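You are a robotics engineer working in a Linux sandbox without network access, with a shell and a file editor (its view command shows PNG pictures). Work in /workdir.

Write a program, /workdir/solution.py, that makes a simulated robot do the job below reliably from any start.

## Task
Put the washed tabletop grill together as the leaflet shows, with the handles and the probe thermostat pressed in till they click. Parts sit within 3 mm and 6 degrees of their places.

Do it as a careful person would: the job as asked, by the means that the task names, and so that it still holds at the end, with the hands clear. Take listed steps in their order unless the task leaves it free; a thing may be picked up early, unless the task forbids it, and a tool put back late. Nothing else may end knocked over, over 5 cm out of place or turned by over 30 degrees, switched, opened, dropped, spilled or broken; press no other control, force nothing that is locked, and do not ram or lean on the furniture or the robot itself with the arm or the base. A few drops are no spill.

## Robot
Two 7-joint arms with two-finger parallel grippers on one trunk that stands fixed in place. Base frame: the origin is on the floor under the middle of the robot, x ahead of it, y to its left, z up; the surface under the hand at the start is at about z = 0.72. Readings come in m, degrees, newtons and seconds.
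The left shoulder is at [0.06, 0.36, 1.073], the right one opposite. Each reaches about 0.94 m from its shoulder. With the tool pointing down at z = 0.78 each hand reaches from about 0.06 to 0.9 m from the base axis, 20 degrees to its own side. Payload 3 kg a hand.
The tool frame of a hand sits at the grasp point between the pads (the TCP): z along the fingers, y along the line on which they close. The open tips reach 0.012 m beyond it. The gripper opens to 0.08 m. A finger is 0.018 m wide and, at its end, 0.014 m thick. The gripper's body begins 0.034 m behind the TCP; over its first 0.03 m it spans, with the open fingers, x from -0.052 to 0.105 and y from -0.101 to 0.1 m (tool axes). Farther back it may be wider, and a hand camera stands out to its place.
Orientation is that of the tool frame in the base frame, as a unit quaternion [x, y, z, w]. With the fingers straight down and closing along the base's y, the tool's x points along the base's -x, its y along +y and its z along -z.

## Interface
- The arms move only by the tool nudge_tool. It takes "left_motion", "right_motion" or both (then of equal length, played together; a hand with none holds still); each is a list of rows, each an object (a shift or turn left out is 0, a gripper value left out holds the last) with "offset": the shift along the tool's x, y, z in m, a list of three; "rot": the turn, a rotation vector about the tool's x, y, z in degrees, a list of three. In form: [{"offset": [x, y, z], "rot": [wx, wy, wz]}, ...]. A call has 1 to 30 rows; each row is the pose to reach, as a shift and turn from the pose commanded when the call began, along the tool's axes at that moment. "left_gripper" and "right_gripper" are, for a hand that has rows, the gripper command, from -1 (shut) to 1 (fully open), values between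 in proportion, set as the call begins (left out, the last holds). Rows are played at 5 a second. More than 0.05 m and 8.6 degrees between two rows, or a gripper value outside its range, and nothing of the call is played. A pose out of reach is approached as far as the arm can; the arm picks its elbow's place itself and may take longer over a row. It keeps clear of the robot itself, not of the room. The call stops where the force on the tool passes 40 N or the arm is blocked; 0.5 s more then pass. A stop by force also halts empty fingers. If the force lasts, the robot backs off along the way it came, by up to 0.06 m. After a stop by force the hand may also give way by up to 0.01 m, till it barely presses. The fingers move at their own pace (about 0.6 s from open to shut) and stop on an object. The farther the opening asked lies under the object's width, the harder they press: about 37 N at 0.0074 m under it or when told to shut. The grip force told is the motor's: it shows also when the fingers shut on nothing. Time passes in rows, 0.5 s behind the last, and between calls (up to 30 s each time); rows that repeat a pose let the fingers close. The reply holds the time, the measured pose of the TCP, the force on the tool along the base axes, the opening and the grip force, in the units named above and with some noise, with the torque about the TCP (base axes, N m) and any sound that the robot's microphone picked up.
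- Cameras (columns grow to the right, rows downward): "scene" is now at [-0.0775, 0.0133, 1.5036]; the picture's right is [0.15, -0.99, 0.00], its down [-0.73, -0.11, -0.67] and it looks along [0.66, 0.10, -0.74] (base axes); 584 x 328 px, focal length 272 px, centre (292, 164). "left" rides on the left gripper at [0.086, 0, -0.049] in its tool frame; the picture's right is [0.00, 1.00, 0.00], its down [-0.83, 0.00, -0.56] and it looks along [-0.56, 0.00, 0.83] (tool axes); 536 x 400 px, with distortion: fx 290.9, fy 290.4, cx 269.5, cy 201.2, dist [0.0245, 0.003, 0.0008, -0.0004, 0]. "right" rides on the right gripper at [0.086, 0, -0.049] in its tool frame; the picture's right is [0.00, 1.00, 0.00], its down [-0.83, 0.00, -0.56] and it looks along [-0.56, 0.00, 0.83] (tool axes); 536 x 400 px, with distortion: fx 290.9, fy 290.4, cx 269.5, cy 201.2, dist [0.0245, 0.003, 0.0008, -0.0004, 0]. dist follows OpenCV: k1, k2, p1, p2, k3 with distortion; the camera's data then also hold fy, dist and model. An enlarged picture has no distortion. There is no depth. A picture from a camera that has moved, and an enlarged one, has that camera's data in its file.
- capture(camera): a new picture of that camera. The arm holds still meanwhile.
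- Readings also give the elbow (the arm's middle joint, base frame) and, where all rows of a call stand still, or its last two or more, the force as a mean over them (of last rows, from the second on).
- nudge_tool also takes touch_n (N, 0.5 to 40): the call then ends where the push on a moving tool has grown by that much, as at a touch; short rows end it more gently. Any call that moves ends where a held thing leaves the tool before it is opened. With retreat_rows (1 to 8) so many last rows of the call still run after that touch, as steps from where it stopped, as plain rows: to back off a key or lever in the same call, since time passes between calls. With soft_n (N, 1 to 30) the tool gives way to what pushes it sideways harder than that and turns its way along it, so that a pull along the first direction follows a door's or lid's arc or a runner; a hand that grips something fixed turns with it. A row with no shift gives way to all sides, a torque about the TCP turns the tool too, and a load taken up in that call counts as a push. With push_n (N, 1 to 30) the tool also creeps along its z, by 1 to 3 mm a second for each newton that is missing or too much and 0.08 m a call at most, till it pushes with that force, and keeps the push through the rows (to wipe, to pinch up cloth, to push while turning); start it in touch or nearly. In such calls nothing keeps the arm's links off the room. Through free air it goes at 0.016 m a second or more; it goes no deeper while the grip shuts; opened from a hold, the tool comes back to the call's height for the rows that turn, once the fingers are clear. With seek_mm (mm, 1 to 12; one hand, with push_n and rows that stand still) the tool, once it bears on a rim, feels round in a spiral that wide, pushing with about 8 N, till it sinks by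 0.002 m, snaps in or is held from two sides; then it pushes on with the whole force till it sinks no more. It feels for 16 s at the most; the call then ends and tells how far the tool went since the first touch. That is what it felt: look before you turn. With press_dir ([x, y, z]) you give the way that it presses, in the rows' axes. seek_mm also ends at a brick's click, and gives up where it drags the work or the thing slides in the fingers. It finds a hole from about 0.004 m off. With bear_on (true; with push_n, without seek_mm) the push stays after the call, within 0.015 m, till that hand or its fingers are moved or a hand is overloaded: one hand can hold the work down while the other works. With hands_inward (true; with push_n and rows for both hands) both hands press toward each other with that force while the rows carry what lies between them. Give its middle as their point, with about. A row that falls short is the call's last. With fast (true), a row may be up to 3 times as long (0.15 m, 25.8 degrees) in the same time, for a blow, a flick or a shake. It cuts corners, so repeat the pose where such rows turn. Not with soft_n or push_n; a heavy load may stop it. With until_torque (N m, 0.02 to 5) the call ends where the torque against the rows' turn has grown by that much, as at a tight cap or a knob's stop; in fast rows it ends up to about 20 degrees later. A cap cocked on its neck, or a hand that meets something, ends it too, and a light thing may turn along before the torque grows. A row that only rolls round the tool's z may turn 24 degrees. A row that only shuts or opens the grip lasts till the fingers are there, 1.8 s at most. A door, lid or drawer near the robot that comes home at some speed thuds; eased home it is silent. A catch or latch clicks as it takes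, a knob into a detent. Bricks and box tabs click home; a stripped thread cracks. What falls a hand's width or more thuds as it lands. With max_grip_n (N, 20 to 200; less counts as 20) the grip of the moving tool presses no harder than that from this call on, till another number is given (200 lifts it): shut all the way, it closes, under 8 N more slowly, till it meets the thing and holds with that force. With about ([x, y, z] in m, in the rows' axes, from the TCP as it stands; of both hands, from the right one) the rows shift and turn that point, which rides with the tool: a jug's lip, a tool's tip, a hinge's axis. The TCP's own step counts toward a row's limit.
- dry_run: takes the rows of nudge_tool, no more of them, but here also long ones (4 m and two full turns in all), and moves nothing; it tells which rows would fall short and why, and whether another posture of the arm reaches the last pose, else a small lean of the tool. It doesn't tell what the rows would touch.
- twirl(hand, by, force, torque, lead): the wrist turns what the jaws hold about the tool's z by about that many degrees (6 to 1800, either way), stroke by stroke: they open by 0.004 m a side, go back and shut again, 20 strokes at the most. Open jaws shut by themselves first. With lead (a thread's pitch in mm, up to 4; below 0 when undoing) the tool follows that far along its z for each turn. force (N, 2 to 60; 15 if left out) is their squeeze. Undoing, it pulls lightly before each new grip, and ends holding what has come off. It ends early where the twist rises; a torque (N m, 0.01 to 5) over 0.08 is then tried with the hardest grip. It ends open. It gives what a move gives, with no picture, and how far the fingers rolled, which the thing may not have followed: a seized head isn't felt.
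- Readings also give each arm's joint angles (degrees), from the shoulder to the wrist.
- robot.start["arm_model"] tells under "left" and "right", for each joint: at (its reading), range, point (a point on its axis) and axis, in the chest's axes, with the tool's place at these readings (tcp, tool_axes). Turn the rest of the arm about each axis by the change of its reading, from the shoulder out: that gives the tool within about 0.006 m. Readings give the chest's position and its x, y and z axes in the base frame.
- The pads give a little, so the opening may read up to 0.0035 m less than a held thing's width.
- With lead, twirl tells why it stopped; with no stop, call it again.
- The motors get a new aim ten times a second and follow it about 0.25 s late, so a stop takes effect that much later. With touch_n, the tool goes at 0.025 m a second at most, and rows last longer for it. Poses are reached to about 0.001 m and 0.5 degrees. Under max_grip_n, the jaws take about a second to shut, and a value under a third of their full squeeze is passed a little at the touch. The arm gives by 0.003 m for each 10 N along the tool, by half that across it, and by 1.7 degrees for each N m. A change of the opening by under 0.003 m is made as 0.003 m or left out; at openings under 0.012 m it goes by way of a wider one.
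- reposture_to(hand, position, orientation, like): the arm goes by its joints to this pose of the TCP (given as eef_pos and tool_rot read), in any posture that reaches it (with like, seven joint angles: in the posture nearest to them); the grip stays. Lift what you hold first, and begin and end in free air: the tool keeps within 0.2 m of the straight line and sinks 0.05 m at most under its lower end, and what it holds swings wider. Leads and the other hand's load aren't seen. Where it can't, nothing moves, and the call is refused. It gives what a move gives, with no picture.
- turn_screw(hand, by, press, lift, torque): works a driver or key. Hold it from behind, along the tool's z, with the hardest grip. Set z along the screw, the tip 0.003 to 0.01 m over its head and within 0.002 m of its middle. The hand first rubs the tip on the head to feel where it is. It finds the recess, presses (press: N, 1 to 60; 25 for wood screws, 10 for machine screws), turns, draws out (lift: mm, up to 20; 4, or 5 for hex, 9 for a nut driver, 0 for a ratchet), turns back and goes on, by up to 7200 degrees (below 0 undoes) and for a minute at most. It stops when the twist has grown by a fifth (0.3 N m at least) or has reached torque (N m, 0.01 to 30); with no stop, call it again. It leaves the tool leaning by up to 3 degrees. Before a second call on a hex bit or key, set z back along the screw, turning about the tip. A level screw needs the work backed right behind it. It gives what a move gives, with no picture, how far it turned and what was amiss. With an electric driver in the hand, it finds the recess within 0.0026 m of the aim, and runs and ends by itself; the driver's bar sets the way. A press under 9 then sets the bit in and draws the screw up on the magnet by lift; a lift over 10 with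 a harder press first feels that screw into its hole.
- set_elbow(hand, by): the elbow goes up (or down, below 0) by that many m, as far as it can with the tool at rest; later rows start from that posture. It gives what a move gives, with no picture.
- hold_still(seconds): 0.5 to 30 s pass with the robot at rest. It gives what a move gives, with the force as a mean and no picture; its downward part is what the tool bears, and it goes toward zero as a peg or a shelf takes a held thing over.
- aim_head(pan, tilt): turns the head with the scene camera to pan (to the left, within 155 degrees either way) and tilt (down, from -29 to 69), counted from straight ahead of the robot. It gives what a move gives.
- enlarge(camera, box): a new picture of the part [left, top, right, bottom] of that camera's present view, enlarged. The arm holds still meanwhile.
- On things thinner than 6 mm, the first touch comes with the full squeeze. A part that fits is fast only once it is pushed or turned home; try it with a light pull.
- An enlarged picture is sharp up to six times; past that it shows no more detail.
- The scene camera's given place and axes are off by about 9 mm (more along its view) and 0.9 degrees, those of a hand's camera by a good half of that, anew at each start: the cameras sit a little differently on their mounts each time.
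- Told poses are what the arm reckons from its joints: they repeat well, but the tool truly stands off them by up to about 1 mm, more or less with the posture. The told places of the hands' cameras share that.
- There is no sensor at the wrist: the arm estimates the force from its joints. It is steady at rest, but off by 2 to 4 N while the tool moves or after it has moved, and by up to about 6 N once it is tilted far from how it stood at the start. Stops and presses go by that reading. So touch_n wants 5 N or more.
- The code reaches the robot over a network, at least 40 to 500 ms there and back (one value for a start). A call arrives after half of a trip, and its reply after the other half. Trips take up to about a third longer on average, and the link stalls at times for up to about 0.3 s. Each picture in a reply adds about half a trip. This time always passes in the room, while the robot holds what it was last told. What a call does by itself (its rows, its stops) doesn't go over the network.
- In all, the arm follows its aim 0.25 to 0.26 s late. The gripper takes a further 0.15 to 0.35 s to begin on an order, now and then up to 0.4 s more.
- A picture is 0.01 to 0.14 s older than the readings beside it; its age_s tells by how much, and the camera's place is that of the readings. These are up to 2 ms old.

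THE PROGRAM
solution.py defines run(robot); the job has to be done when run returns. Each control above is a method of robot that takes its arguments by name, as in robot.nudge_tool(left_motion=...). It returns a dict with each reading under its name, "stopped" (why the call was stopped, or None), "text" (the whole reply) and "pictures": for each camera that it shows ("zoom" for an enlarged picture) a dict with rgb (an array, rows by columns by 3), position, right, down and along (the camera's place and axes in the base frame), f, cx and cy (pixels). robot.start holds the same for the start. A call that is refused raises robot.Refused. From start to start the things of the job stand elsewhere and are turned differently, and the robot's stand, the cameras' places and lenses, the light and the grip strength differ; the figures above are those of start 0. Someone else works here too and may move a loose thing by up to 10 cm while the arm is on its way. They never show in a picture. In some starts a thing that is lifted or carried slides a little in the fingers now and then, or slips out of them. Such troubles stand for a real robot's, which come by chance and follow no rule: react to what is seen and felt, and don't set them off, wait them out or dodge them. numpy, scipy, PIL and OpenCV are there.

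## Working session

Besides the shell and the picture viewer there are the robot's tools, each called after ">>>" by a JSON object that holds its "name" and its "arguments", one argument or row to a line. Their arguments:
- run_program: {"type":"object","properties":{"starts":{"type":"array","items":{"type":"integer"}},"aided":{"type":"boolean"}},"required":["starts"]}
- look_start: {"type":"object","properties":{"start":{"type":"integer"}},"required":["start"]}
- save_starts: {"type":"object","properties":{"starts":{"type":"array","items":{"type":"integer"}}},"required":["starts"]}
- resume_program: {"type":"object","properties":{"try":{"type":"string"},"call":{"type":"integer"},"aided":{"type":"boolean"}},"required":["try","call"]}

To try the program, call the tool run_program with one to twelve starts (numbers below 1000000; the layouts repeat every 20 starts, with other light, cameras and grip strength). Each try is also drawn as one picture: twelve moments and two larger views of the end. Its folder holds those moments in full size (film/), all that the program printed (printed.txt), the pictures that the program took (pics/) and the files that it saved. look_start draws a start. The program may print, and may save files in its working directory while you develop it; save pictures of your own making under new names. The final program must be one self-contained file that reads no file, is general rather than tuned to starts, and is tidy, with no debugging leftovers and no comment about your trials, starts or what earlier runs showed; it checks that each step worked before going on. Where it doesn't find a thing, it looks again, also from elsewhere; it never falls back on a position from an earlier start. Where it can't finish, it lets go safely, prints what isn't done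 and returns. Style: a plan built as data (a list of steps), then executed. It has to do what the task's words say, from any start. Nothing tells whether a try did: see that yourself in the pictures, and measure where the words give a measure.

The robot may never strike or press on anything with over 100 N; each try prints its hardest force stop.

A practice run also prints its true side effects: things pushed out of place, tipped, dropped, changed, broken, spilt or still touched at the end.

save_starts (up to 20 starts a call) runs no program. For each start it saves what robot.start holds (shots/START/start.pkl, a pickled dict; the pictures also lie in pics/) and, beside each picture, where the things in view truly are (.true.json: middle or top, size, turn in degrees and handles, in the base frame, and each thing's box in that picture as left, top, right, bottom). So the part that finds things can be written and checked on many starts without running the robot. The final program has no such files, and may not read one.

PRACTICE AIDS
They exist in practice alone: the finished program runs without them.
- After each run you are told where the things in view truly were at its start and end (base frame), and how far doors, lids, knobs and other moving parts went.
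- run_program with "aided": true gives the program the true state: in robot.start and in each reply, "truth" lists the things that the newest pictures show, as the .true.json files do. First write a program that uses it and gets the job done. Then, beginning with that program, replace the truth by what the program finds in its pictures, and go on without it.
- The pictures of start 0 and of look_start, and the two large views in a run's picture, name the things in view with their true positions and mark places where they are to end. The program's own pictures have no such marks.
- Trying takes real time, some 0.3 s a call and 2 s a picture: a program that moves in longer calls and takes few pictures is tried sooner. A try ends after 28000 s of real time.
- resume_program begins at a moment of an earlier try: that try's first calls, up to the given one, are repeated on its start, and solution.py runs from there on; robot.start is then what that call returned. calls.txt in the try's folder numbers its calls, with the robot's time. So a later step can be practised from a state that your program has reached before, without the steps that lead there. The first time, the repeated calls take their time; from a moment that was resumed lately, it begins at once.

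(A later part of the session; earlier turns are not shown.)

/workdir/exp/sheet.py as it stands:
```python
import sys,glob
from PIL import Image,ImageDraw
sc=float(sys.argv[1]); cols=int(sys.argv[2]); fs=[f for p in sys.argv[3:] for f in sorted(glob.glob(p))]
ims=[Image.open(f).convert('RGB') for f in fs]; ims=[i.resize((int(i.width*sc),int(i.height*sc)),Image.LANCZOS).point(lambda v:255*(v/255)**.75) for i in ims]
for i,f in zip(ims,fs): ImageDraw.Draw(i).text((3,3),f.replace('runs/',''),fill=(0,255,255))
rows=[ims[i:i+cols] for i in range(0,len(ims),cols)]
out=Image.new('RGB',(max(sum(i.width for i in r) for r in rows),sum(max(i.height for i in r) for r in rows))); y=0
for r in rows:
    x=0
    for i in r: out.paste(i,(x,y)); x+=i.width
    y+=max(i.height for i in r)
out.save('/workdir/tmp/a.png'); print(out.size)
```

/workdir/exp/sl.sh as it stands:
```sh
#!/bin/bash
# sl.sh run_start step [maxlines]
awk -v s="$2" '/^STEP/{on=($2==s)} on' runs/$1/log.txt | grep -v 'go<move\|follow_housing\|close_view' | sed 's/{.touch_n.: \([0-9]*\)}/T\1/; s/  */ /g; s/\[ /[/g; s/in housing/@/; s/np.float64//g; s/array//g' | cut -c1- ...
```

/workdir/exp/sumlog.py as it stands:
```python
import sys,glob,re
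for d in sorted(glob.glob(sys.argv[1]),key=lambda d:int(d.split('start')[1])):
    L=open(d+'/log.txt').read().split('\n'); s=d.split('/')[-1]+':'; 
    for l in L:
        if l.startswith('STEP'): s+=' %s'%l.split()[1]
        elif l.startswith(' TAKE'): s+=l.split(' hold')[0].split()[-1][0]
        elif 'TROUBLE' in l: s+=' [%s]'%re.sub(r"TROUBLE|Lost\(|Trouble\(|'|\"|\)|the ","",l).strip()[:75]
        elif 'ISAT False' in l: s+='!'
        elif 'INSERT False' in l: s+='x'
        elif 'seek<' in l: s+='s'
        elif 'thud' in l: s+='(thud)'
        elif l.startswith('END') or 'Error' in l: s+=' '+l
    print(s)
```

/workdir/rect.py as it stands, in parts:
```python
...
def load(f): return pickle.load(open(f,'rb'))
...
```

View /workdir/tmp/a.png

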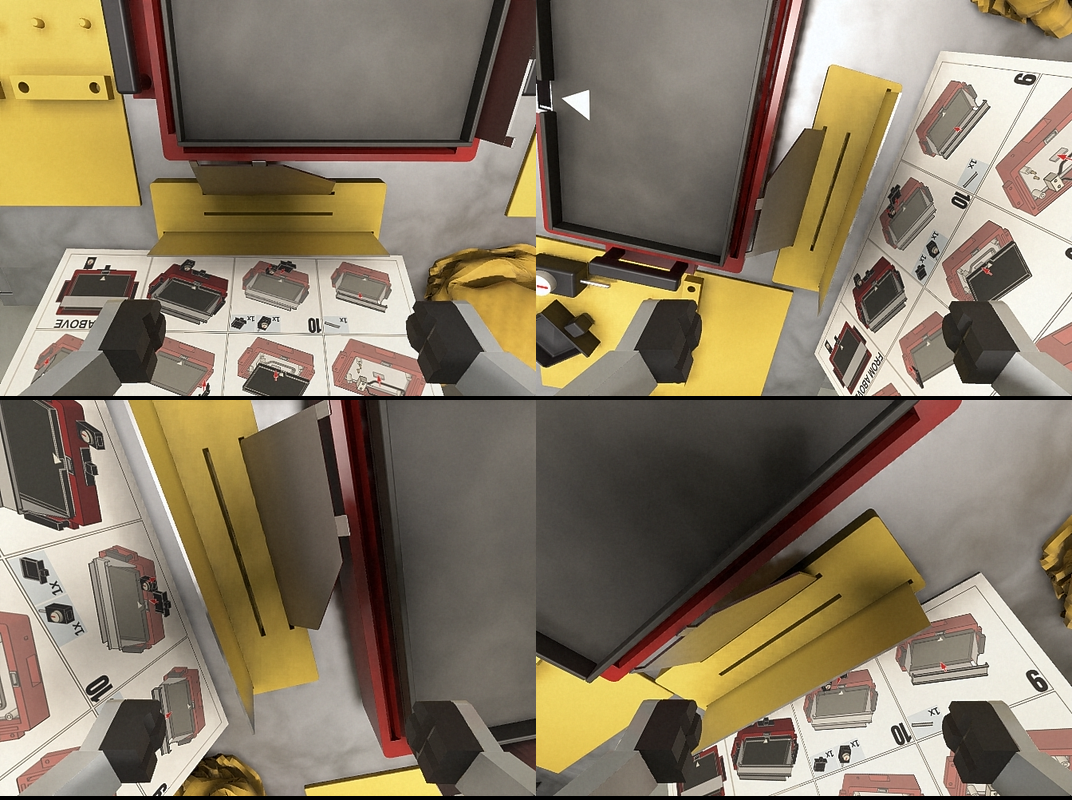

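```bash
cd /workdir; for f in runs/01[2-8]_*/log.txt; do grep -B3 "slipped out" $f | grep -v "FIT\|^--" | sed 's/{.touch_n.: \([0-9]*\)}/T\1/; s/  */ /g; s/err.*//; s/TROUBLE Lost(.the//; s/ slipped out of the fingers.)//' | tr '\n' '|' | cut -c1-330 | sed "s#^#${f:5:11} #"; grep -q "slipped out" $f && echo; done; python3 exp/sumlog.py 'runs/018_start67' | cut -c1-600; exp/sl.sh 018_start67 14 200 200 | grep -v 'feel<put' | head -30
```

```text
012_start11  #203 t392 r go<feel<take n9 T7 | #204 t395 r go<feel<take n10 T5 | #205 t397 r set_gap<take<take n4 g0 |  heating element call 206| #241 t460 l go<feel<take n15 T5 | #242 t461 l go<move<take n3 | #243 t463 l set_gap<take<take n4 g0 |  cooking plate call 244| #258 t491 l set_gap<take<take n4 g0 | #259 t493 l go<feel<take n10 T14

012_start13  #221 t428 l go<move<take n3 | #222 t429 l set_gap<take<take n4 g0 | #223 t432 l go<feel<take n10 T14 |  cooking plate call 224| #237 t460 l go<move<take n3 | #238 t462 l set_gap<take<take n4 g0 | #239 t464 l go<feel<take n10 T14 |  cooking plate call 240| #253 t493 l go<move<take n3 | #254 t494 l set_gap<take<take n4 g0 | #255 

012_start15  #80 t211 l go<feel<take n8 T7 | #81 t214 l go<feel<take n9 T5 | #82 t216 l set_gap<take<take n4 g0 |  heat reflector call 83|

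012_start16  #212 t410 l go<move<take n3 | #213 t412 l set_gap<take<take n4 g0 | #214 t414 l go<feel<take n10 T14 |  cooking plate call 215| #229 t440 l set_gap<take<take n4 g0 | #230 t443 l go<feel<take n10 T14 | #231 t444 l go<move<travel n4 |  cooking plate call 232| #258 t493 l set_gap<take<take n4 g0 | #259 t495 l go<feel<take n10 T14 

012_start17  #207 t399 l set_gap<take<take n4 g0 | #208 t402 l go<feel<take n10 T14 | #209 t403 l go<move<travel n4 |  cooking plate call 210| #229 t444 l go<move<line_up n5 |  cooking plate call 230| #249 t479 l go<move<line_up n5 |  cooking plate call 250|

012_start2/  #265 t686 l go<feel<take n9 T7 | #266 t688 l go<feel<take n9 T5 | #267 t690 l set_gap<take<take n4 g0 |  insulator call 268|

012_start7/  #221 t445 l set_gap<take<take n4 g0 | #222 t448 l go<feel<take n10 T14 | #223 t449 l go<move<travel n4 |  cooking plate call 224|

017_start46  #314 t609 r set_gap<take<take n4 g0 | #315 t612 r go<feel<take n10 T14 | #316 t613 r go<move<travel n3 |  carrying handle call 317|

018_start63  #315 t749 l go<feel<take n8 T7 | #316 t752 l go<feel<take n9 T5 | #317 t754 l set_gap<take<take n4 g0 |  sloped splash guard call 318|

018_start67  #467 t893 r go<feel<take n9 T7 | #468 t896 r go<feel<take n10 T5 | #469 t898 r set_gap<take<take n4 g0 |  probe thermostat call 470|

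018_start70  #217 t484 l go<feel<take n15 T5 | #218 t485 l go<move<take n3 | #219 t487 l set_gap<take<take n4 g0 |  cooking plate call 220| #343 t719 l go<take<take n3 | #344 t721 l set_gap<take<take n4 g0 | #345 t724 l go<feel<take n10 T14 |  sloped splash guard call 346|

018_start79  #267 t571 r go<feel<take n9 T7 | #268 t573 r go<feel<take n9 T5 | #269 t575 r set_gap<take<take n4 g0 |  carrying handle call 270| #284 t609 r go<feel<take n9 T5 | #285 t611 r set_gap<take<take n4 g0 | #286 t613 r go<feel<take n10 T14 |  carrying handle call 287|

018_start67: 0r [grease chute is not where it was call 41]l 1l 2l 3r 4l 5r 6r 7l 8l 9r 10l 11lx! 12l!!l!!l 13r 14r [probe thermostat slipped out of fingers call 470]r [probe thermostat is not where it was call 483] [(choose probe thermostat cannot be brought to its place by either hand call] [(choose probe thermostat cannot be brought to its place by either hand call] [(choose probe thermostat cannot be brought to its place by either hand call] [(choose probe thermostat cannot be brought to its place by either hand call] [(choose probe thermostat cannot be brought to its place by either hand c
STEP 14 probe thermostat call 462 t 883 real 1725
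 TAKE probe thermostat right hold 2 slack 0 at [-95.6 -233.9 4.6 0.3 -0.3 0.6] to [-104. -88. 10. 0. 0. 0.]
 FIT f201_take_thermostat 0.82/192 moved [1.6 -0.2 0.4 -0.2 -0.4 -0.4] @ [-94. -234.1 5. 0. -0.7 0.3]
 FIT f202_take_thermostat 0.82/193 moved [1.6 -0.2 0.4 -0.2 -0.3 -0.4] @ [-94. -234.1 5. 0.1 -0.6 0.2]
 #467 t893 r go<feel<take n9 T7 err [0.2 -0. -0.7 0.1 0.2 0.1] F [0.8 -0.2 -0.5] gap 51.9 q [19 29 14 138 -29 14 -121] 
 #468 t896 r go<feel<take n10 T5 err [-0.4 0.3 0.1 0.1 0.2 0.1] F [-0.6 0.6 -0.3] gap 51.9 q [20 30 13 138 -30 13 -120] 
 #469 t898 r set_gap<take<take n4 g0 err [-0. 0.1 0.1 0. 0. 0. ] F [-0.3 0.8 -0.4] gap 39.7 q 
 TROUBLE Lost('the probe thermostat slipped out of the fingers') call 470
 #472 t902 r set_gap<let_go<recover n4 g9.0 err [-0.4 0.1 -0. 0. 0. 0. ] F [0.2 -1.3 1.2] gap 10.1 q stopped in row 1 (right hand): the force on the tool passed its limit at 40 N (the readings are fro
 RECOGNISE probe thermostat v [9, 10] [([-94.3, -234.4, 4.7, 0.1, -0.4, -1.1])] missing 0 scores [0.95, 0.61, 0.51] 4s
 TAKE probe thermostat right hold 2 slack 0 at [-94.3 -234.4 4.7 0.1 -0.4 -1.1] to [-104. -88. 10. 0. 0. 0.]
 FIT f204_take_thermostat 0.15/192 moved [-3.3 -2.1 0.6 0. 0.2 -0.7] @ [-97.6 -236.5 5.2 0.2 -0.2 -1.8]
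 FIT f205_take_thermostat 0.25/192 moved [-3.8 12.3 -0.1 -0.2 -0. 1.6] @ [-97.9 -222.1 4.6 -0. -0.4 0.5]
 TROUBLE Lost('the probe thermostat is not where it was') call 483
 RECOGNISE probe thermostat v [11, 12] [([-31.1, -241.7, 4.5, 0.2, -0.2, -1. ])] missing 0 scores [0.98, 0.56, 0.52] 4s
 TROUBLE(choose) Lost('the probe thermostat cannot be brought to its place by either hand') call 493
 RECOGNISE probe thermostat v [13, 14] [([-31.1, -241.7, 5. , 0.2, -0.4, -1.2])] missing 0 scores [0.91, 0.55, 0.53] 4s
 TROUBLE(choose) Lost('the probe thermostat cannot be brought to its place by either hand') call 497
 RECOGNISE probe thermostat v [15, 16] [([-31. , -241.7, 4.9, 0.2, -0.5, -1.3])] missing 0 scores [0.87, 0.51, 0.51] 4s
 TROUBLE(choose) Lost('the probe thermostat cannot be brought to its place by either hand') call 501
 RECOGNISE probe thermostat v [17, 18] [([-31.1, -241.7, 4.8, 0.3, -0.5, -1.3])] missing 0 scores [0.83, 0.52, 0.49] 4s
 TROUBLE(choose) Lost('the probe thermostat cannot be brought to its place by either hand') call 505
 RECOGNISE probe thermostat v [19, 20] [([-31.1, -241.7, 4.9, 0.1, -0.4, -1. ])] missing 0 scores [0.79, 0.55, 0.53] 9s
 TROUBLE(choose) Lost('the probe thermostat cannot be brought to its place by either hand') call 509
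 RECOGNISE probe thermostat v [21, 22] [([-31. , -241.8, 5.1, 0.3, -0.4, -1. ])] missing 0 scores [0.75, 0.51, 0.51] 5s
 TROUBLE(choose) Lost('the probe thermostat cannot be brought to its place by either hand') call 513
 FIT f207_examine_thermostat 0.92/382 0.96/181 0.88/201 moved [-0.1 -0.1 -0.2 0.1 0.8 0. ] @ [-31.2 -241.9 4.5 0.4 0.4 -1.2]
 RECOGNISE probe thermostat v [23, 24] [([-31.2, -241.9, 4.5, 0.4, 0.4, -1.2])] missing 0 scores [0.71, 0.54, 0.51] 18s
 TROUBLE(choose) Lost('the probe thermostat cannot be brought to its place by either hand') call 523
 FIT f208_examine_thermostat 0.88/382 0.95/181 0.79/201 moved [-0. -0.3 -0.2 0.5 0.7 -0.2] @ [-31.1 -241.8 4.6 0.7 0.3 -1.2]
```

```bash
cd /workdir; exp/sl.sh 018_start67 0 12 200; for f in $(grep -l "not where it was" runs/01[2-8]_*/log.txt); do echo "== $f"; grep -h -B4 -A6 -m1 "not where it was" $f | grep "TAKE\|FIT\|RECOG\|TROUBLE" | sed 's/  */ /g; s/\[ /[/g' | cut -c1-150 | head -6; done 2>&1 | head -70; sed -n '/def thermostat_shape/,$p' src/c_parts.py
```

```text
STEP 0 grease chute call 38 t 106 real 448
 TAKE grease chute right hold 0 slack 0 at [-133.5 -158.7 0.1 -0.8 -0.7 -21.7] to [-89. 0. 38. 0. 0. 0.]
 FIT f004_take_chute 0.52/180 moved [1.3 0.1 -0. 0.2 0.7 -0.5] @ [-132.3 -159. 0.1 -0.4 -0.1 -22.2]
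 FIT f005_take_chute 0.52/179 moved [1.3 0.1 -0.1 0.2 0.6 -0.7] @ [-132.2 -159.1 0. -0.5 -0.2 -22.4]
 TROUBLE Lost('the grease chute is not where it was') call 41
 RECOGNISE grease chute v [7, 8] [([-133.4, -158.8, 1.9, 0.4, 0.9, -21.9])] missing 0 scores [0.76, 0.63, 0.6] 83s
 TAKE grease chute left hold 0 slack 0 at [-133.4 -158.8 1.9 0.4 0.9 -21.9] to [-89. 0. 38. 0. 0. 0.]
 FIT f007_take_chute 0.94/180 moved [-0.3 -0.1 -1.8 -0.2 0.6 -0.1] @ [-133.1 -158.8 0.2 0.4 -0.7 158. ]
 #54 t180 l go<feel<take n9 T7 err [-0.2 -0.2 0.3 0.1 0.2 0.1] F [-1.2 0.5 0.8] gap 27.9 q [28 31 13 131 -20 21 -54] 
 #55 t183 l go<feel<take n9 T5 err [-0.5 0.2 -0.3 0.1 0.2 0.3] F [-1.7 -0.9 0.4] gap 27.9 q [29 32 12 131 -21 20 -53] 
 #56 t185 l set_gap<take<take n4 g0 err [0. -0. -0.1 0. -0. -0.6] F [-1.5 -0.4 0.5] gap 17.0 q 
 #57 t187 l go<feel<take n10 T14 err [0.5 0.5 0.6 0. -0. -0.2] F [0. -0.4 -0.8] gap 17.0 q [27 28 15 132 -19 23 -54] 
== runs/012_start13/log.txt
 TAKE grease chute right hold 0 slack 0 at [10.7 -437.8 5. -0. 0.7 33. ] to [-89. 0. 38. 0. 0. 0.]
 FIT f002_take_chute 0.18/210 moved [-4.2 2.3 1. -0.3 -0.5 0.7] in housing [5.9 -438.2 6.1 -0.2 0.2 33.6]
 FIT f003_take_chute 0.17/207 moved [-4.8 -2.2 -0.1 -0. -0.1 0.6] in housing [7.8 -442.3 5. -0. 0.6 33.5]
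 TROUBLE Lost('the grease chute is not where it was') call 47
 RECOGNISE grease chute v [9, 10] [array([64. , -440.1, 5.4, 0.2, -0.4, 51.2])] missing 0 scores [np.float64(0.86), np.float64(0.55), np.float64(0.54)
 TAKE grease chute right hold 5 slack 0 at [64. -440.1 5.4 0.2 -0.4 51.2] to [-89. 0. 38. 0. 0. 0.]
== runs/012_start17/log.txt
 FIT f169_take_guard 0.40/129 moved [-0.1 2.6 -0.2 -0.8 0.1 2.3] in housing [205. -47.2 4.1 3.2 -3.8 -91.5]
 FIT f170_take_guard 0.46/115 moved [0.3 -4. 0.3 0.1 -0.5 -5.2] in housing [198.4 -47.1 4. 3.8 -4.9 -99. ]
 TROUBLE Lost('the long splash guard is not where it was') call 467
 FIT f171_examine_guard 0.88/464 0.97/232 0.79/232 moved [-1.5 4.3 -0.1 4.2 0.5 0.4] in housing [202.9 -47.2 3.4 7.9 7.3 86.3]
== runs/012_start2/log.txt
 TAKE insulator left hold 6 slack 0 at [225.4 9.1 46.6 69.3 72. -66.6] to [-165. -160.1 9. 0. 90. -0. ]
 FIT f099_take_insulator 0.49/30 moved [-2.2 0.7 -2.4 0.1 0. 0. ] in housing [224.5 -19.3 44.3 -86.7 -13.1 -10.2]
 FIT f100_take_insulator 0.23/42 moved [-3.9 -0.5 8.6 -0.4 2.1 -0.1] in housing [222.2 -8.4 45.4 -87. -11.5 -11.9]
 TROUBLE Lost('the insulator is not where it was') call 411
 FIT f101_examine_insulator 0.28/213 0.31/99 0.24/114 moved [-0.6 0. -4.3 -1.2 0.3 0. ] in housing [97.3 -176.5 5.7 0.8 91.4 -0.7]
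== runs/012_start7/log.txt
 FIT f175_take_thermostat 0.10/201 moved [0.7 -4.8 0.3 -0.1 -0.1 -1. ] in housing [-93.6 -240. 5.7 0.5 -0.5 -0.9]
 FIT f176_take_thermostat 0.12/200 moved [-3.9 -11.4 0.4 -0.2 -0.4 -15.3] in housing [-98.1 -246.6 5.6 0.5 -0.7 -15.1]
 TROUBLE Lost('the probe thermostat is not where it was') call 421
 RECOGNISE probe thermostat v [13, 14] [array([-46.4, -271. , 5.8, 0.6, -1.2, -2.2])] missing 0 scores [np.float64(0.87), np.float64(0.49), np.float64
== runs/016_start15/log.txt
 TAKE long splash guard left hold 0 slack -4 at [189.7 42.4 6.5 3.5 -3.5 -88.2] to [89.4 0. 44. 0.8 0.8 90. ]
 FIT f027_take_guard 0.30/136 moved [-0.1 0.4 -0. -0.1 0.1 3. ] in housing [190.1 42.5 6.5 3.4 -3.4 -85.2]
 FIT f028_take_guard 0.41/121 moved [-0.2 0.7 -0. -0. 0.3 3.3] in housing [190.3 42.6 6.5 3.5 -3.4 -84.9]
 TROUBLE Lost('the long splash guard is not where it was') call 100
 FIT f029_examine_guard 0.82/464 0.75/232 0.88/232 moved [-0.1 -0.1 -0.6 -0.2 0.2 -0.2] in housing [192.6 41.8 5.8 -3.7 2.7 -88. ]
== runs/016_start9/log.txt
 TAKE long splash guard left hold 0 slack 0 at [197.4 -35.1 4.9 -4. -3.6 83. ] to [89.4 0. 44. 0.8 0.8 90. ]
 FIT f026_take_guard 0.54/178 moved [-0. 3.1 -0.2 -1. 0. -0.1] in housing [200.5 -35.4 5. 3. -3.3 -97. ]
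 FIT f027_take_guard 0.50/188 moved [0.1 4.4 -0.3 0.1 -0. -0. ] in housing [201.8 -35.7 5. 3.8 -4.2 -96.9]
 TROUBLE Lost('the long splash guard is not where it was') call 112
 RECOGNISE long splash guard v [3, 4] [array([200.2, -35.2, 4.1, 7.5, 6.8, 82.6])] missing 0 scores [0.77, 0.55, 0.52] 2s
 TAKE long splash guard left hold 1 slack -16 at [200.2 -35.2 4.1 7.5 6.8 82.6] to [89.4 0. 44. 0.8 0.8 90. ]
== runs/017_start40/log.txt
 TAKE sloped splash guard left hold 0 slack 0 at [138.4 11. 4.2 3. -3.3 -95.1] to [5. 129. 44. 0. 0. 0.]
 FIT f184_take_guard 0.62/198 moved [-0.1 -3.7 0.1 1.1 0.5 -0.9] in housing [134.8 11.5 4.1 4.3 -3.9 -96. ]
 FIT f185_take_guard 0.65/198 moved [-0. -4.3 0.1 0.4 0.4 -1. ] in housing [134.2 11.4 4. 3.6 -3.4 -96.1]
 TROUBLE Lost('the sloped splash guard is not where it was') call 389
 RECOGNISE sloped splash guard v [13, 14] [array([137.2, 8.1, 5.6, 8.2, -5.2, -94.9])] missing 0 scores [0.79, 0.65, 0.64, 0.64] 43s
 TAKE sloped splash guard left hold 5 slack 0 at [137.2 8.1 5.6 8.2 -5.2 -94.9] to [5. 129. 44. 0. 0. 0.]
== runs/017_start50/log.txt
 FIT f140_take_guard 0.61/181 moved [-0.3 -2.6 -0.1 2. 0.1 -1.9] in housing [146. -46.3 1.2 2.8 -3.4 -92.1]
 FIT f141_take_guard 0.70/180 moved [-0.9 -5.8 0.1 1.4 0. -2.4] in housing [142.8 -45.7 1.4 2.3 -3. -92.6]
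 TROUBLE Lost('the sloped splash guard is not where it was') call 346
== runs/017_start52/log.txt
 FIT f059_take_insulator 0.16/5 moved [1.2 -0.2 -3.1 0. 0.1 0. ] in housing [-40.3 -168.8 8.3 72. 67.7 -72. ]
 FIT f060_take_insulator 0.47/14 moved [-0. 0. 0.1 -0.4 0. -0. ] in housing [-40.3 -171.9 9.5 71.6 67.8 -71.7]
 TROUBLE Lost('the insulator is not where it was') call 155
 RECOGNISE insulator v [7, 8] [array([-41.7, -197.5, 10.6, -65.9, 70.4, 67. ])] missing 0 scores [0.84, 0.58, 0.55, 0.54, 0.49, 0.49] 11s
 TAKE insulator right hold 8 slack 0 at [-41.7 -197.5 10.6 -65.9 70.4 67. ] to [-164.9 160. 9. -0. 90. 0. ]
== runs/017_start53/log.txt
 TAKE long splash guard left hold 0 slack 0 at [199.9 15. 5.2 4.8 -4.9 -89.5] to [89. 0. 44. 0. 0. 90.]
 FIT f156_take_guard 0.71/189 moved [-0. 0.2 0. -0.3 0.1 -0. ] in housing [200.1 15.1 5.3 4.7 -4.6 -89.5]
 FIT f157_take_guard 0.74/100 moved [0. 9.1 -0.9 -0.3 -0. 0. ] in housing [209.1 15.1 5.3 4.6 -4.7 -89.5]
 TROUBLE Lost('the long splash guard is not where it was') call 374
 RECOGNISE long splash guard v [9, 10] [array([198. , 15.3, 3.9, 3.2, -3.5, -89.6])] missing 0 scores [0.78, 0.62, 0.61] 8s
 TAKE long splash guard left hold 1 slack 0 at [198. 15.3 3.9 3.2 -3.5 -89.6] to [89. 0. 44. 0. 0. 90.]
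== runs/018_start61/log.txt
 FIT f245_take_guard 0.68/126 moved [-0.5 -1.1 0.1 -0.1 -0.2 0. ] in housing [-99.6 63.6 4. 4.1 -6.5 -89.8]
 FIT f246_take_guard 0.64/149 moved [6.8 -0.9 -0.2 0.1 0.2 0. ] in housing [-99.4 56.2 3.9 4.6 -6.2 -89.8]
 TROUBLE Lost('the sloped splash guard is not where it was') call 575
 FIT f247_follow_housing_housing 0.83/502 moved [-0. -0.1 0. -0. 0. -0. ] in housing [-0. -0.1 0. -0. 0. -0. ]
== runs/018_start62/log.txt
 FIT f211_take_thermostat 0.19/199 moved [3.2 -4.5 -0.6 -0.1 -0.5 0. ] in housing [-91.8 -239.3 4.7 -0.3 -0.5 0.3]
 FIT f212_take_thermostat 0.21/199 moved [3.9 12.6 0.1 0.1 -0.1 -0.4] in housing [-91.2 -222.2 5.3 -0.2 -0.2 -0.1]
 TROUBLE Lost('the probe thermostat is not where it was') call 489
 FIT f213_follow_housing_housing 0.83/470 moved [-0.1 0. -0. 0. -0. -0. ] in housing [-0.1 0. -0. 0. -0. -0. ]
def thermostat_shape():
    s = Shape(2)
    s.box((-59.7, 0), (-19.8, 19.8), (0, 28), rounding=4.6, glare=-1)
    s.rod((0, 0, 14), (33, 0, 14), 5)
    s.rod((-35.8, 0, 28), (-35.8, 0, 35.6), 30.3, glare=1)
    s.circle((-35.8, 0, 36.1), 29.8, inside=1, mark=1)
    s.rectangle((-35.8, -23.4), (-1.7, 1.7), 36.3, inside=-1, mark=1)
    return s


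def cup_shape():
    s = Shape(2)
    s.block((-27, 48.4), (-35.3, 35.3), (0.8, 2.7))
    s.box((-31.4, -27.6), (-43.7, 43.7), (0, 26), rounding=0.8, glare=-1)
    s.box((-51.8, -29), (-10.8, 10.8), (15.5, 22.1), rounding=3, glare=-1, mark=1)
    s.line((49.8, -30, 19.5), (49.8, 30, 19.5), radius=0.5, faces=(X, Z), glare=-1)
    s.line((48.3, -30, 4), (48.3, 30, 4), radius=2, faces=(X, -Z), glare=-1)
    for side in (1, -1):
        s.block((-27, 48.4), sorted((35.3 * side, 35.8 * side)), (2, 19.4))
        s.block(sorted((11.9 + 36.8 * side, 11.9 + 37.3 * side)), (-34, 34), (2, 19.4))
        s.line((-20, 35 * side, 19.7), (44, 35 * side, 19.7), bright=side * Y)
        s.line((11.9 + 36.5 * side, -30, 19.7), (11.9 + 36.5 * side, 30, 19.7), bright=side * X)
        s.line((-20, 36.5 * side, 19.5), (44, 36.5 * side, 19.5), radius=0.5, faces=(side * Y, Z), glare=-1)
        s.line((-20, 35 * side, 4), (44, 35 * side, 4), radius=2, faces=(side * Y, -Z), glare=-1)
        s.line((44, 31 * side, 3), (44, 31 * side, 19), radius=6, faces=(side * Y, X), glare=-1)
    return s


@functools.cache
def finger_shape(gap):
    """Both fingers in the tool's frame, at an opening in whole millimetres."""
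    s = Shape(3)
    for side in (1, -1):
        near = gap / 2
        s.block((-9, 9), sorted((near * side, (near + 14) * side)), (-7, 12))
        s.prism([(-10.5, (near + y) * side, z) for y, z in ((1, -7), (15, -7), (28, -34), (6, -34))], (21, 0, 0))
    return s


def palm_shape():
    """The gripper's body, the box on its one side, the camera on its stalk, and the wrist."""
    s = Shape()
    s.prism([(-20, -101, -33.5), (20, -101, -33.5), (33, -101, -110), (-33, -101, -110)], (0, 202, 0))
    s.block((-53, -20), (-18, 18), (-88, -44.5))
    s.block((68, 105), (-16, 16), (-88, -48.5))
    s.prism([(25, -7, -90), (70, -7, -62), (70, -7, -85), (25, -7, -112)], (0, 14, 0))
    s.block((-68, 68), (-68, 68), (-260, -107))
    return s


def surroundings_shape():
    """In the housing's frame: the leaflet's stand, the cloths, the wall at the left and the corner at the right."""
    s = Shape()
    s.prism([(237, -310, 0), (400, -310, 270), (400, -310, 0)], (0, 450, 0))
    s.prism([(226, 140, 0), (285, 140, 100), (400, 140, 100), (400, 140, 0)], (0, 443, 0))
    s.block((-500, 400), (583, 800), (0, 600))
    s.block((108, 400), (-900, -638), (0, 600))
    return s


def top_shape():
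    """A level top that is wider than any reach."""
    s = Shape()
    s.block((-300, 300), (-700, 700), (-20, 0))
    return s


def pad_shape():
    """The outline of the black pads of the open hand, as its own camera sees them."""
    s = Shape(1, painted=True)
    for side in (1, -1):
        near, far = (OPEN / 2 + 2.5) * side, (OPEN / 2 + 8.28) * side
        s.line((9.46, near, 8.52), (9.46, far - 0.7 * side, 8.52), bright=Z)
        s.line((9.46, far, 7.5), (9.46, far, -5.27), bright=side * Y)
        s.line((8.5, far, -5.27), (-9.46, far, -5.27), bright=side * Y)
        s.line((-9.46, near, -5.27), (-9.46, far - side, -5.27), bright=-X)
    return s


HOUSING, PADS, PALM = housing_shape(), pad_shape(), palm_shape()
SURROUNDINGS, TOP = surroundings_shape(), top_shape()
```

```bash
cd /workdir; for s in 65 73 74 79; do echo "== $s"; exp/sl.sh 018_start$s 15 200 140 | grep "verify\|examine\|ISAT\|INSERT\|TROUBLE" | head -9; done; echo; for s in 60 62 63 64; do exp/sl.sh 018_start$s 15 200 140 | grep "verify\|examine\|INSERT\|TROUBLE" | head -3; done
```

```text
== 65
 INSERT True off [0.6 0.1 -0.5] clicked False
 FIT f228_verify_cup 0.34/87 0.00/0 0.34/87 moved [0.1 0.3 0.1 0. 0. -0.2] @ [-72.2 0.3 10.1 0. 0. -0.2]
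 FIT f229_verify_cup 0.43/79 0.00/0 0.43/79 moved [-1.6 -0.4 -0.1 1.1 7.4 -2. ] @ [-73.9 -0.4 9.9 1.1 7.4 -2. ]
 FIT f231_examine_cup 0.72/153 0.74/84 0.68/69 moved [-0.9 -0.1 -0.7 1.7 2.4 -0.1] @ [-73.2 -0.1 9.3 1.7 2.4 -0.1]
 FIT f232_examine_cup 0.72/157 0.71/86 0.74/71 moved [-1.5 -0.3 -2.6 -1.8 -0.4 1.9] @ [-75.8 -0.6 7.5 -0.6 7. 0. ]
 ISAT False [-3.5 -0.6 -2.5 -0.6 7. 0. ]
 INSERT True off [-0.5 -0.1 -0.8] clicked False
 FIT f246_verify_cup 0.78/18 0.78/18 0.00/0 moved [-0.3 1.3 0.2 -0. 0.1 -0.3] @ [-72.6 1.3 10.2 -0. 0.1 -0.3]
 FIT f247_verify_cup 0.78/18 0.78/18 0.00/0 moved [-0.3 1.5 0.3 0.1 0.1 0. ] @ [-72.6 1.5 10.3 0.1 0.1 0. ]
== 73
 INSERT True off [0.9 0.5 -0.4] clicked False
 FIT f196_verify_cup 0.52/83 0.00/0 0.52/83 moved [-0.2 0.8 0.3 0.1 0.1 -0.2] @ [-72.5 0.8 10.3 0.1 0.1 -0.2]
 FIT f197_verify_cup 0.61/79 0.00/0 0.62/78 moved [-2.8 -0. -1.5 -0.8 9.7 -0.9] @ [-75.1 -0. 8.5 -0.8 9.7 -0.9]
 ISAT False [-2.8 -0. -1.5 -0.8 9.7 -0.9]
 FIT f199_examine_cup 0.87/152 0.97/84 0.74/68 moved [0.1 0.4 -0.1 -0.1 1.1 -0.1] @ [-72.2 0.4 9.9 -0.1 1.1 -0.1]
 FIT f200_examine_cup 0.76/96 0.81/73 0.66/23 moved [3.5 -0.5 -3.5 -0.5 -0.7 0.3] @ [-72.3 -0.6 4.5 -1.3 9. -0.5]
 ISAT True [0.1 0.4 -0.1 -0.1 1.1 -0.1]
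== 74
 INSERT True off [0.4 0.4 -0.3] clicked False
 FIT f233_verify_cup 0.54/117 0.43/12 0.51/105 moved [-3.8 1. -4.7 0.3 -1.7 -0.3] @ [-76.1 1. 5.3 0.3 -1.7 -0.3]
 FIT f234_verify_cup 0.56/119 0.43/12 0.52/107 moved [-4.6 1.5 -6.6 -0.7 0.1 0.7] @ [-76.9 1.5 3.4 -0.7 0.1 0.7]
 FIT f236_examine_cup 0.89/196 0.92/127 0.81/69 moved [-1. 1.1 2.1 0.5 0.8 0.1] @ [-73.3 1.1 12.1 0.5 0.8 0.1]
 FIT f237_examine_cup 0.55/199 0.57/127 0.52/72 moved [1.8 0.4 -3.1 0.2 2.9 0.3] @ [-74.3 1.5 2.2 0.5 1.3 -0. ]
 ISAT False [-1. 1.1 2.1 0.5 0.8 0.1]
 INSERT True off [-0.5 -0.3 -1. ] clicked False
 FIT f249_verify_cup 0.95/22 0.95/22 0.00/0 moved [-0.4 0.8 0.8 -0. 0.3 -0. ] @ [-72.7 0.8 10.8 -0. 0.3 -0. ]
 ISAT True [-0.4 0.8 0.8 -0. 0.3 -0. ]
== 79
 INSERT True off [-3. -0.9 -0.2] clicked False
 FIT f234_verify_cup 0.90/70 0.90/70 0.00/0 moved [-2.4 -0.7 0.5 -0.1 -0.5 -0.2] @ [-74.7 -0.7 10.5 -0.1 -0.5 -0.2]
 ISAT False [-2.4 -0.7 0.5 -0.1 -0.5 -0.2]
 FIT f236_examine_cup 0.51/83 0.56/60 0.39/23 moved [2.9 0.7 1.5 1. 0.5 -0.7] @ [-69.4 0.7 11.5 1. 0.5 -0.7]
 FIT f237_examine_cup 0.60/255 0.59/157 0.61/98 moved [0.9 -0.7 -8.2 0.2 -2.9 -0. ] @ [-75.3 0.2 2.4 0.1 -3.4 -0.9]
 ISAT False [-3. 0.2 -7.6 0.1 -3.4 -0.9]
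 TROUBLE Lost('the grease cup is not where it was') call 632
 FIT f241_examine_cup 0.35/180 0.27/74 0.41/106 moved [-6.8 -0.2 1.5 0. -4. 0.7] @ [66.2 -79.6 68.5 6.8 1.6 179.4]
 FIT f242_examine_cup 0.22/120 0.35/57 0.12/63 moved [3.3 5.2 0.7 -0.3 0.1 0.1] @ [61.6 58.1 71.2 1.5 -0.1 -89.1]

 INSERT True off [-0.9 0.8 -0.2] clicked False
 FIT f178_verify_cup 0.21/58 0.43/10 0.01/48 moved [-0.1 -0.9 0.4 -0.1 0.1 0.3] @ [-72.4 -0.9 10.4 -0.1 0.1 0.3]
 FIT f179_verify_cup 0.21/58 0.43/10 0.01/48 moved [-0. -1.1 0.6 -0.2 0.2 0.2] @ [-72.3 -1.1 10.6 -0.2 0.2 0.2]
 INSERT True off [-0.5 0.7 -0.5] clicked False
 FIT f238_verify_cup 0.22/73 0.52/12 0.03/62 moved [-0.2 -0.8 0.2 0.1 0.1 0.3] @ [-72.5 -0.8 10.2 0.1 0.1 0.3]
 FIT f239_verify_cup 0.15/114 0.43/12 0.02/102 moved [-3.4 -0.8 -5. 1.7 -0.7 -0.8] @ [-75.7 -0.8 5. 1.7 -0.7 -0.8]
 INSERT True off [-0.8 0.6 -0.3] clicked False
 FIT f203_verify_cup 0.95/22 0.95/22 0.00/0 moved [-0.5 -0.9 0.6 0.1 0.2 0.1] @ [-72.8 -0.9 10.6 0.1 0.2 0.1]
 INSERT True off [0.3 0.2 -0.8] clicked False
 FIT f223_verify_cup 0.95/22 0.95/22 0.00/0 moved [-0.2 0.1 0.3 -0. 0.1 -0. ] @ [-72.5 0.1 10.3 -0. 0.1 -0. ]
```

```bash
cd /workdir; python3 exp/sheet.py 0.62 2 runs/018_start65/f228*.jpg runs/018_start65/f231*.jpg runs/018_start74/f236*.jpg runs/018_start79/f234*.jpg runs/018_start79/f236*.jpg runs/018_start60/f178*.jpg;  exp/sl.sh 018_start79 15 200 190 | head -16
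```

```text
(2037, 1104)
STEP 15 grease cup call 584 t 1154 real 2184
 TAKE grease cup right hold 0 slack 0 at [-89.4 -333.1 6.2 -0.3 0.2 102.9] to [-72.3 0. 10. 0. 0. 0. ]
 FIT f224_take_cup 0.96/315 moved [-2.3 -0.1 -0.2 0. -0.4 -0.2] @ [-88.8 -335.4 6. 0.1 -0.1 102.6]
 #591 t1170 r go<feel<take n8 T7 err [-0.3 -0.3 -0.2 -0. 0. -0.2] F [-0.1 -0.3 0.6] gap 34.4 q 
 #592 t1172 r go<feel<take n9 T5 err [0.1 0.1 -0.4 -0.2 0.1 0.2] F [0.3 0. -0.6] gap 34.4 q [10 36 -9 121 50 40 36] 
 #593 t1174 r set_gap<take<take n4 g0 err [-0.4 0.2 0.4 0.3 0. 0.2] F [0.4 0.4 -0.3] gap 21.6 q 
 #594 t1177 r go<feel<take n10 T14 err [0.3 -0.2 0.2 -0.1 -0.1 -0. ] F [-0.1 -1.1 -0.9] gap 21.6 q [10 32 -10 123 48 42 39] 
 FIT f228_line_up_cup 0.91/237 0.91/237 0.00/0 moved [-0.3 -0. -0.1 -0.1 -0.1 0.2] @ [-159.5 0.9 34.6 -0.3 -0. 0.5]
 FIT f231_line_up_cup 0.93/240 0.93/239 0.00/0 moved [0. -0. -0. -0.1 -0.1 0. ] @ [-159.1 0.3 12.2 -0.4 -0.1 -0. ]
 #609 t1202 r go<feel<level_with_table n16 T5 err [1.6 -0.4 -3.2 0.2 0.7 0.4] F [0.4 -1.1 0.2] gap 21.6 q [47 40 -2 117 -73 17 -64] stopped in row 15 (right hand): TOUCH 
 #611 t1208 r go<feel<insert n20 T8 err [0. 0.7 0.3 -0.1 -0.2 0. ] F [0.1 -2.9 0.4] gap 21.6 q [42 40 0 114 -67 18 -74] 
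 #612 t1214 r go<feel<insert n29 T8 err [-8.2 0.9 -3.6 -0.1 -0.1 0. ] F [-0.7 -3.4 -0.3] gap 21.6 q [38 44 2 108 -64 19 -81] stopped in row 25 (right hand): TOUCH 
 INSERT True off [-3. -0.9 -0.2] clicked False
 #613 t1216 r set_gap<let_go<put n4 g30.6 err [0.3 -1. -1. 0.1 0.5 0. ] F [-0.9 -2.3 0.4] gap 30.4 q 
 FIT f234_verify_cup 0.90/70 0.90/70 0.00/0 moved [-2.4 -0.7 0.5 -0.1 -0.5 -0.2] @ [-74.7 -0.7 10.5 -0.1 -0.5 -0.2]
 ISAT False [-2.4 -0.7 0.5 -0.1 -0.5 -0.2]
```

View /workdir/tmp/a.png

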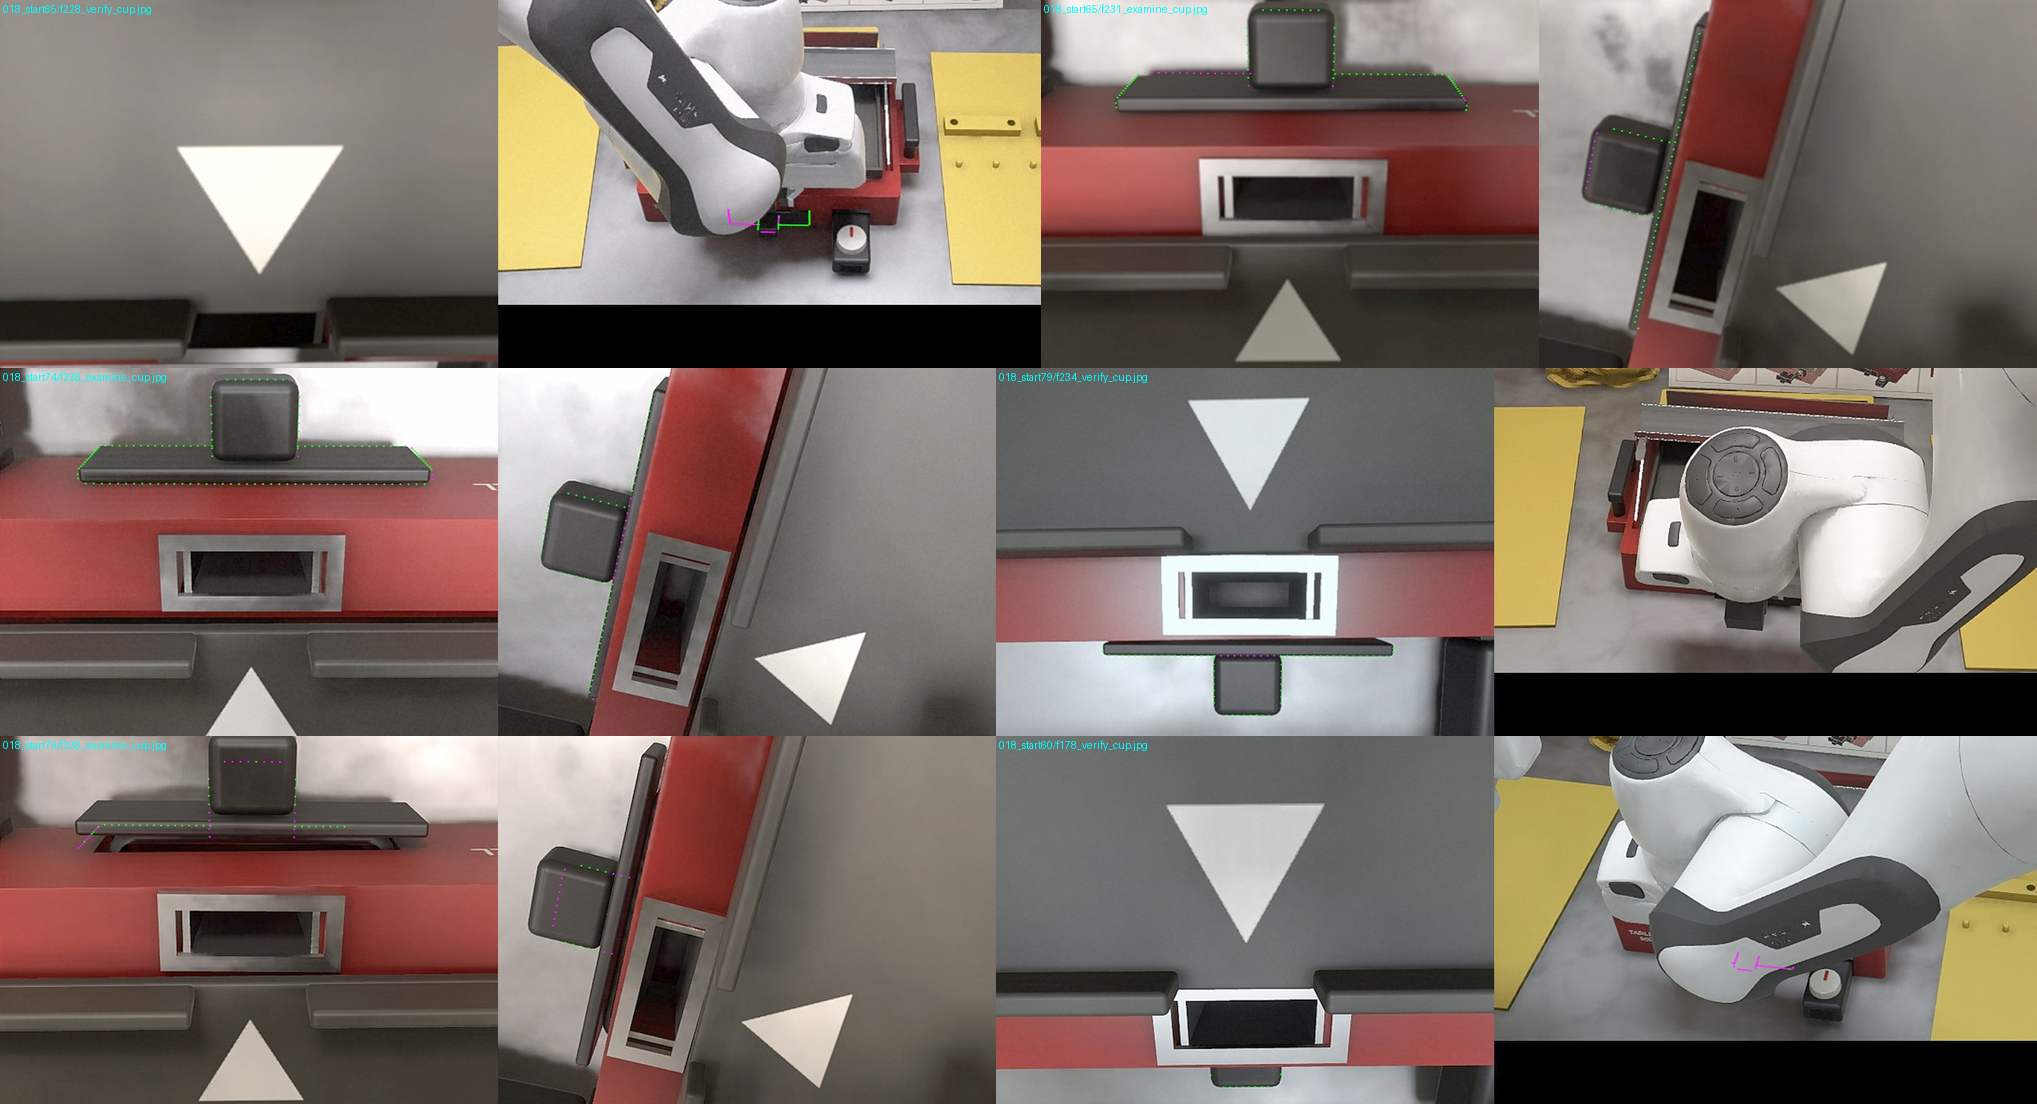

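```bash
cd /workdir; for s in 60 62 63 64 65 67 73 74 79; do echo "== $s"; exp/sl.sh 018_start$s 12 300 200 | grep "ISAT\|INSERT\|TROUBLE" | uniq | sed 's/clicked False//; s/INSERT True off/in/; s/INSERT False off/NO/; s/ISAT//' | tr '\n' ';' | cut -c1-420; echo; done; for s in 60 62 63 64 65 67 73 74 79; do echo -n "$s "; exp/sl.sh 018_start$s 7 300 200 | grep "ISAT\|INSERT\|TROUBLE" | uniq | sed 's/clicked False//; s/INSERT True off/in/; s/INSERT False off/NO/; s/ISAT//' | tr '\n' ';' | cut -c1-420; echo; done
```

```text
== 60
 in [2.3 0.7 0.9] ;  True [-1.3 0.1 -0.1 -1.9 0. 0. ];

== 62
 in [2.1 -0.1 0.6] ;  False [-0.1 1.4 -0.2 -1. 0.1 0.1];  False [0.2 0.9 0.1 -2.1 0.2 0.1]; in [1.7 0.1 0.4] ;  True [-0.8 1.6 -0.4 -0.8 0.2 0.1];

== 63
 in [1.6 0.7 0.2] ;  False [-1.8 0.5 -0.4 -1.6 0.3 -0. ];  False [-1.3 0.4 -0.3 -1.8 0. -0. ]; NO [0.6 -0.1 12.8] ; in [1.6 0.3 0.7] ;  True [-1.1 -0.4 0.2 2.7 -0.3 0. ];

== 64
 in [2. -0.1 1. ] ;  True [0.2 0.8 0.3 -1.6 -0. -0. ];

== 65
 in [2.1 0.4 0. ] ;  False [1.4 -1. 0.2 1.7 -0.1 -0. ];  False [0.1 -0.9 2.2 0.8 -0. -0. ]; in [2.2 0.6 0.1] ;  False [1.7 -2. 0.2 1. -0.1 -0.1];  True [0.3 -0.8 1.6 1. -0. 0.1];

== 67
 in [3. -0.1 -0.1] ;  False [0.1 2.4 0.1 -3.6 -0.1 -0. ];  False [0.7 1.4 1.1 -4.6 -0.2 -0. ]; in [2.5 0.4 -0.3] ;  False [-0.2 1.1 0.1 -3.3 0.1 -0.1];  False [0.8 2. 1.9 -2.4 -0.2 0. ]; in [1.3 0.2 0.2] ;  True [-0.5 0.6 -0.2 -3.2 -0.1 -0. ];

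== 73
 in [1.8 0.1 1. ] ;  True [0.2 0. -0.8 -2.1 0.1 0. ];

== 74
 in [1.9 0.5 0.7] ;  False [0.2 0.4 -0.3 -3.1 -0.1 -0. ];  False [0.9 0.6 1.4 -2.7 -0. -0.1]; in [2. -0.3 0.5] ;  False [0.5 2.1 -0.3 -3.7 0. -0.1];  False [1.5 -0.4 0.6 -5.8 -0. -0.1]; in [2.1 0.3 0.9] ;  True [0.2 1. -0.1 -0.9 0. -0. ];

== 79
 in [0.5 -0.2 1.9] ;  False [1.1 1.1 1.9 -0.1 -0.2 -0. ];  False [1.5 -0.4 -0.4 -3.7 0. -0.1]; in [0.2 -0.7 2.3] ;  True [1.2 0.2 2.1 0.1 -0.2 -0.1];

60  in [-56.3 0. -104.1] ;  True [1.2 0.2 0.8 -0.1 -0. -0.1];

62  in [-58.2 0.6 -104.6] ;  True [-0.3 1. 0.4 0. 0.2 0.2];

63  in [-58.9 0. -104.3] ;  True [0.5 0.1 0.4 0. 0.1 0.3];

64  in [-59.3 -0.4 -103.5] ;  True [-1.4 -1.1 0.7 -0.4 0.3 -0.3];

65  in [-58.6 0.4 -103.1] ;  True [-0.8 -0.3 1.5 0.2 0.3 0.2];

67  in [-58.7 -0.8 -104.5] ;  True [-1.7 -1.7 0.5 0.1 0.4 -0.1];

73  in [-57.8 0.2 -104.4] ;  True [-1.1 0.8 1.3 0.4 0. 0.6];

74  in [-58. -0.5 -103.8] ;  True [-0.9 -1.4 0.8 -0.4 0.2 -0.1];

79  in [-43.9 0. -91. ] ;  False [-1.9 -1.4 1.4 -0.1 0.1 -0.6];  False [-1. -1.9 1.9 -0.1 0.4 -0.6]; in [57.9 0.8 -103.9] ;  True [0.5 0.3 1. -0.2 -0. 0.3];
```

```bash
cd /workdir; cat exp/e9.py | head -40; python3 -c "
import json,glob
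f=sorted(glob.glob('shots/0/pics/*scene*.true.json'))[0]; d=json.load(open(f)); print(str(d)[:700])"; ls runs/018_start74 | grep -v "^f[0-9]\|^v[0-9]\|state"
```

```text
def tr(r):
    H=G['job'].bench.table[:3,3]
    return ' '.join('%s(%.0f,%.0f,%.0f|%s,%s)'%(t['name'][0],*(np.array(t['centre'])-H)*1000,t['yaw'],t['tilt']) for t in r.get('truth',[]) if 'guard' in t['name'] or 'rack' in t['name'])
_p2=Arm.play
def play2(s,poses,gap=None,**o):
    st=_play(s,poses,gap,**o); w=who()
    if G.get('on'):
        r=s.robot.capture(camera='scene') if G.get('cap') else s.reply
        t=tr(r); log('   #%d %s %s'%(G['r'].n,s.name[0],w),'F',s.force,'gap %.1f'%s.opening,'z %.0f'%(s.pose[2,3]*1000-720),'STOP' if st else '',t if t!=G.get('last') else ''); G['last']=t
    return st
Arm.play=play2
_t2=Job.take
def take2(s,part,move):
    G['cap']=True; _t2(s,part,move)
Job.take=take2
def _run(robot):
    job=Job(robot); job.get_bearings(); job.survey([SIDE_GUARD,BACK_GUARD]); G['on']=True
    for kind,seat in PLAN[10:13]: job.carry_out(kind,seat)
    job.withdraw()
{'time_s': 0.0, 'things': [{'name': 'grill housing', 'centre': [0.615, 0.265, 0.751], 'size': [0.328, 0.2, 0.062], 'yaw': -90.0, 'tilt': 0, 'foot_top_z': [0.72, 0.782], 'box': [208, 125, 300, 181]}, {'name': 'cooking plate', 'centre': [0.516, 0.624, 0.739], 'size': [0.24, 0.162, 0.026], 'yaw': -91.0, 'tilt': 0, 'foot_top_z': [0.726, 0.752], 'box': [111, 140, 195, 184]}, {'name': 'heat reflector', 'centre': [0.695, 0.62, 0.735], 'size': [0.22, 0.14, 0.019], 'yaw': -91.0, 'tilt': 0, 'foot_top_z': [0.726, 0.745], 'box': [144, 117, 209, 148]}, {'name': 'insulator', 'centre': [0.482, 0.105, 0.733], 'size': [0.018, 0.018, 0.026], 'yaw': -153.0, 'tilt': 0, 'foot_top_z': [0.72, 0.746], 'box': [289, 
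calls.txt
film
film.png
log.txt
pics
printed.txt
solution.py
```

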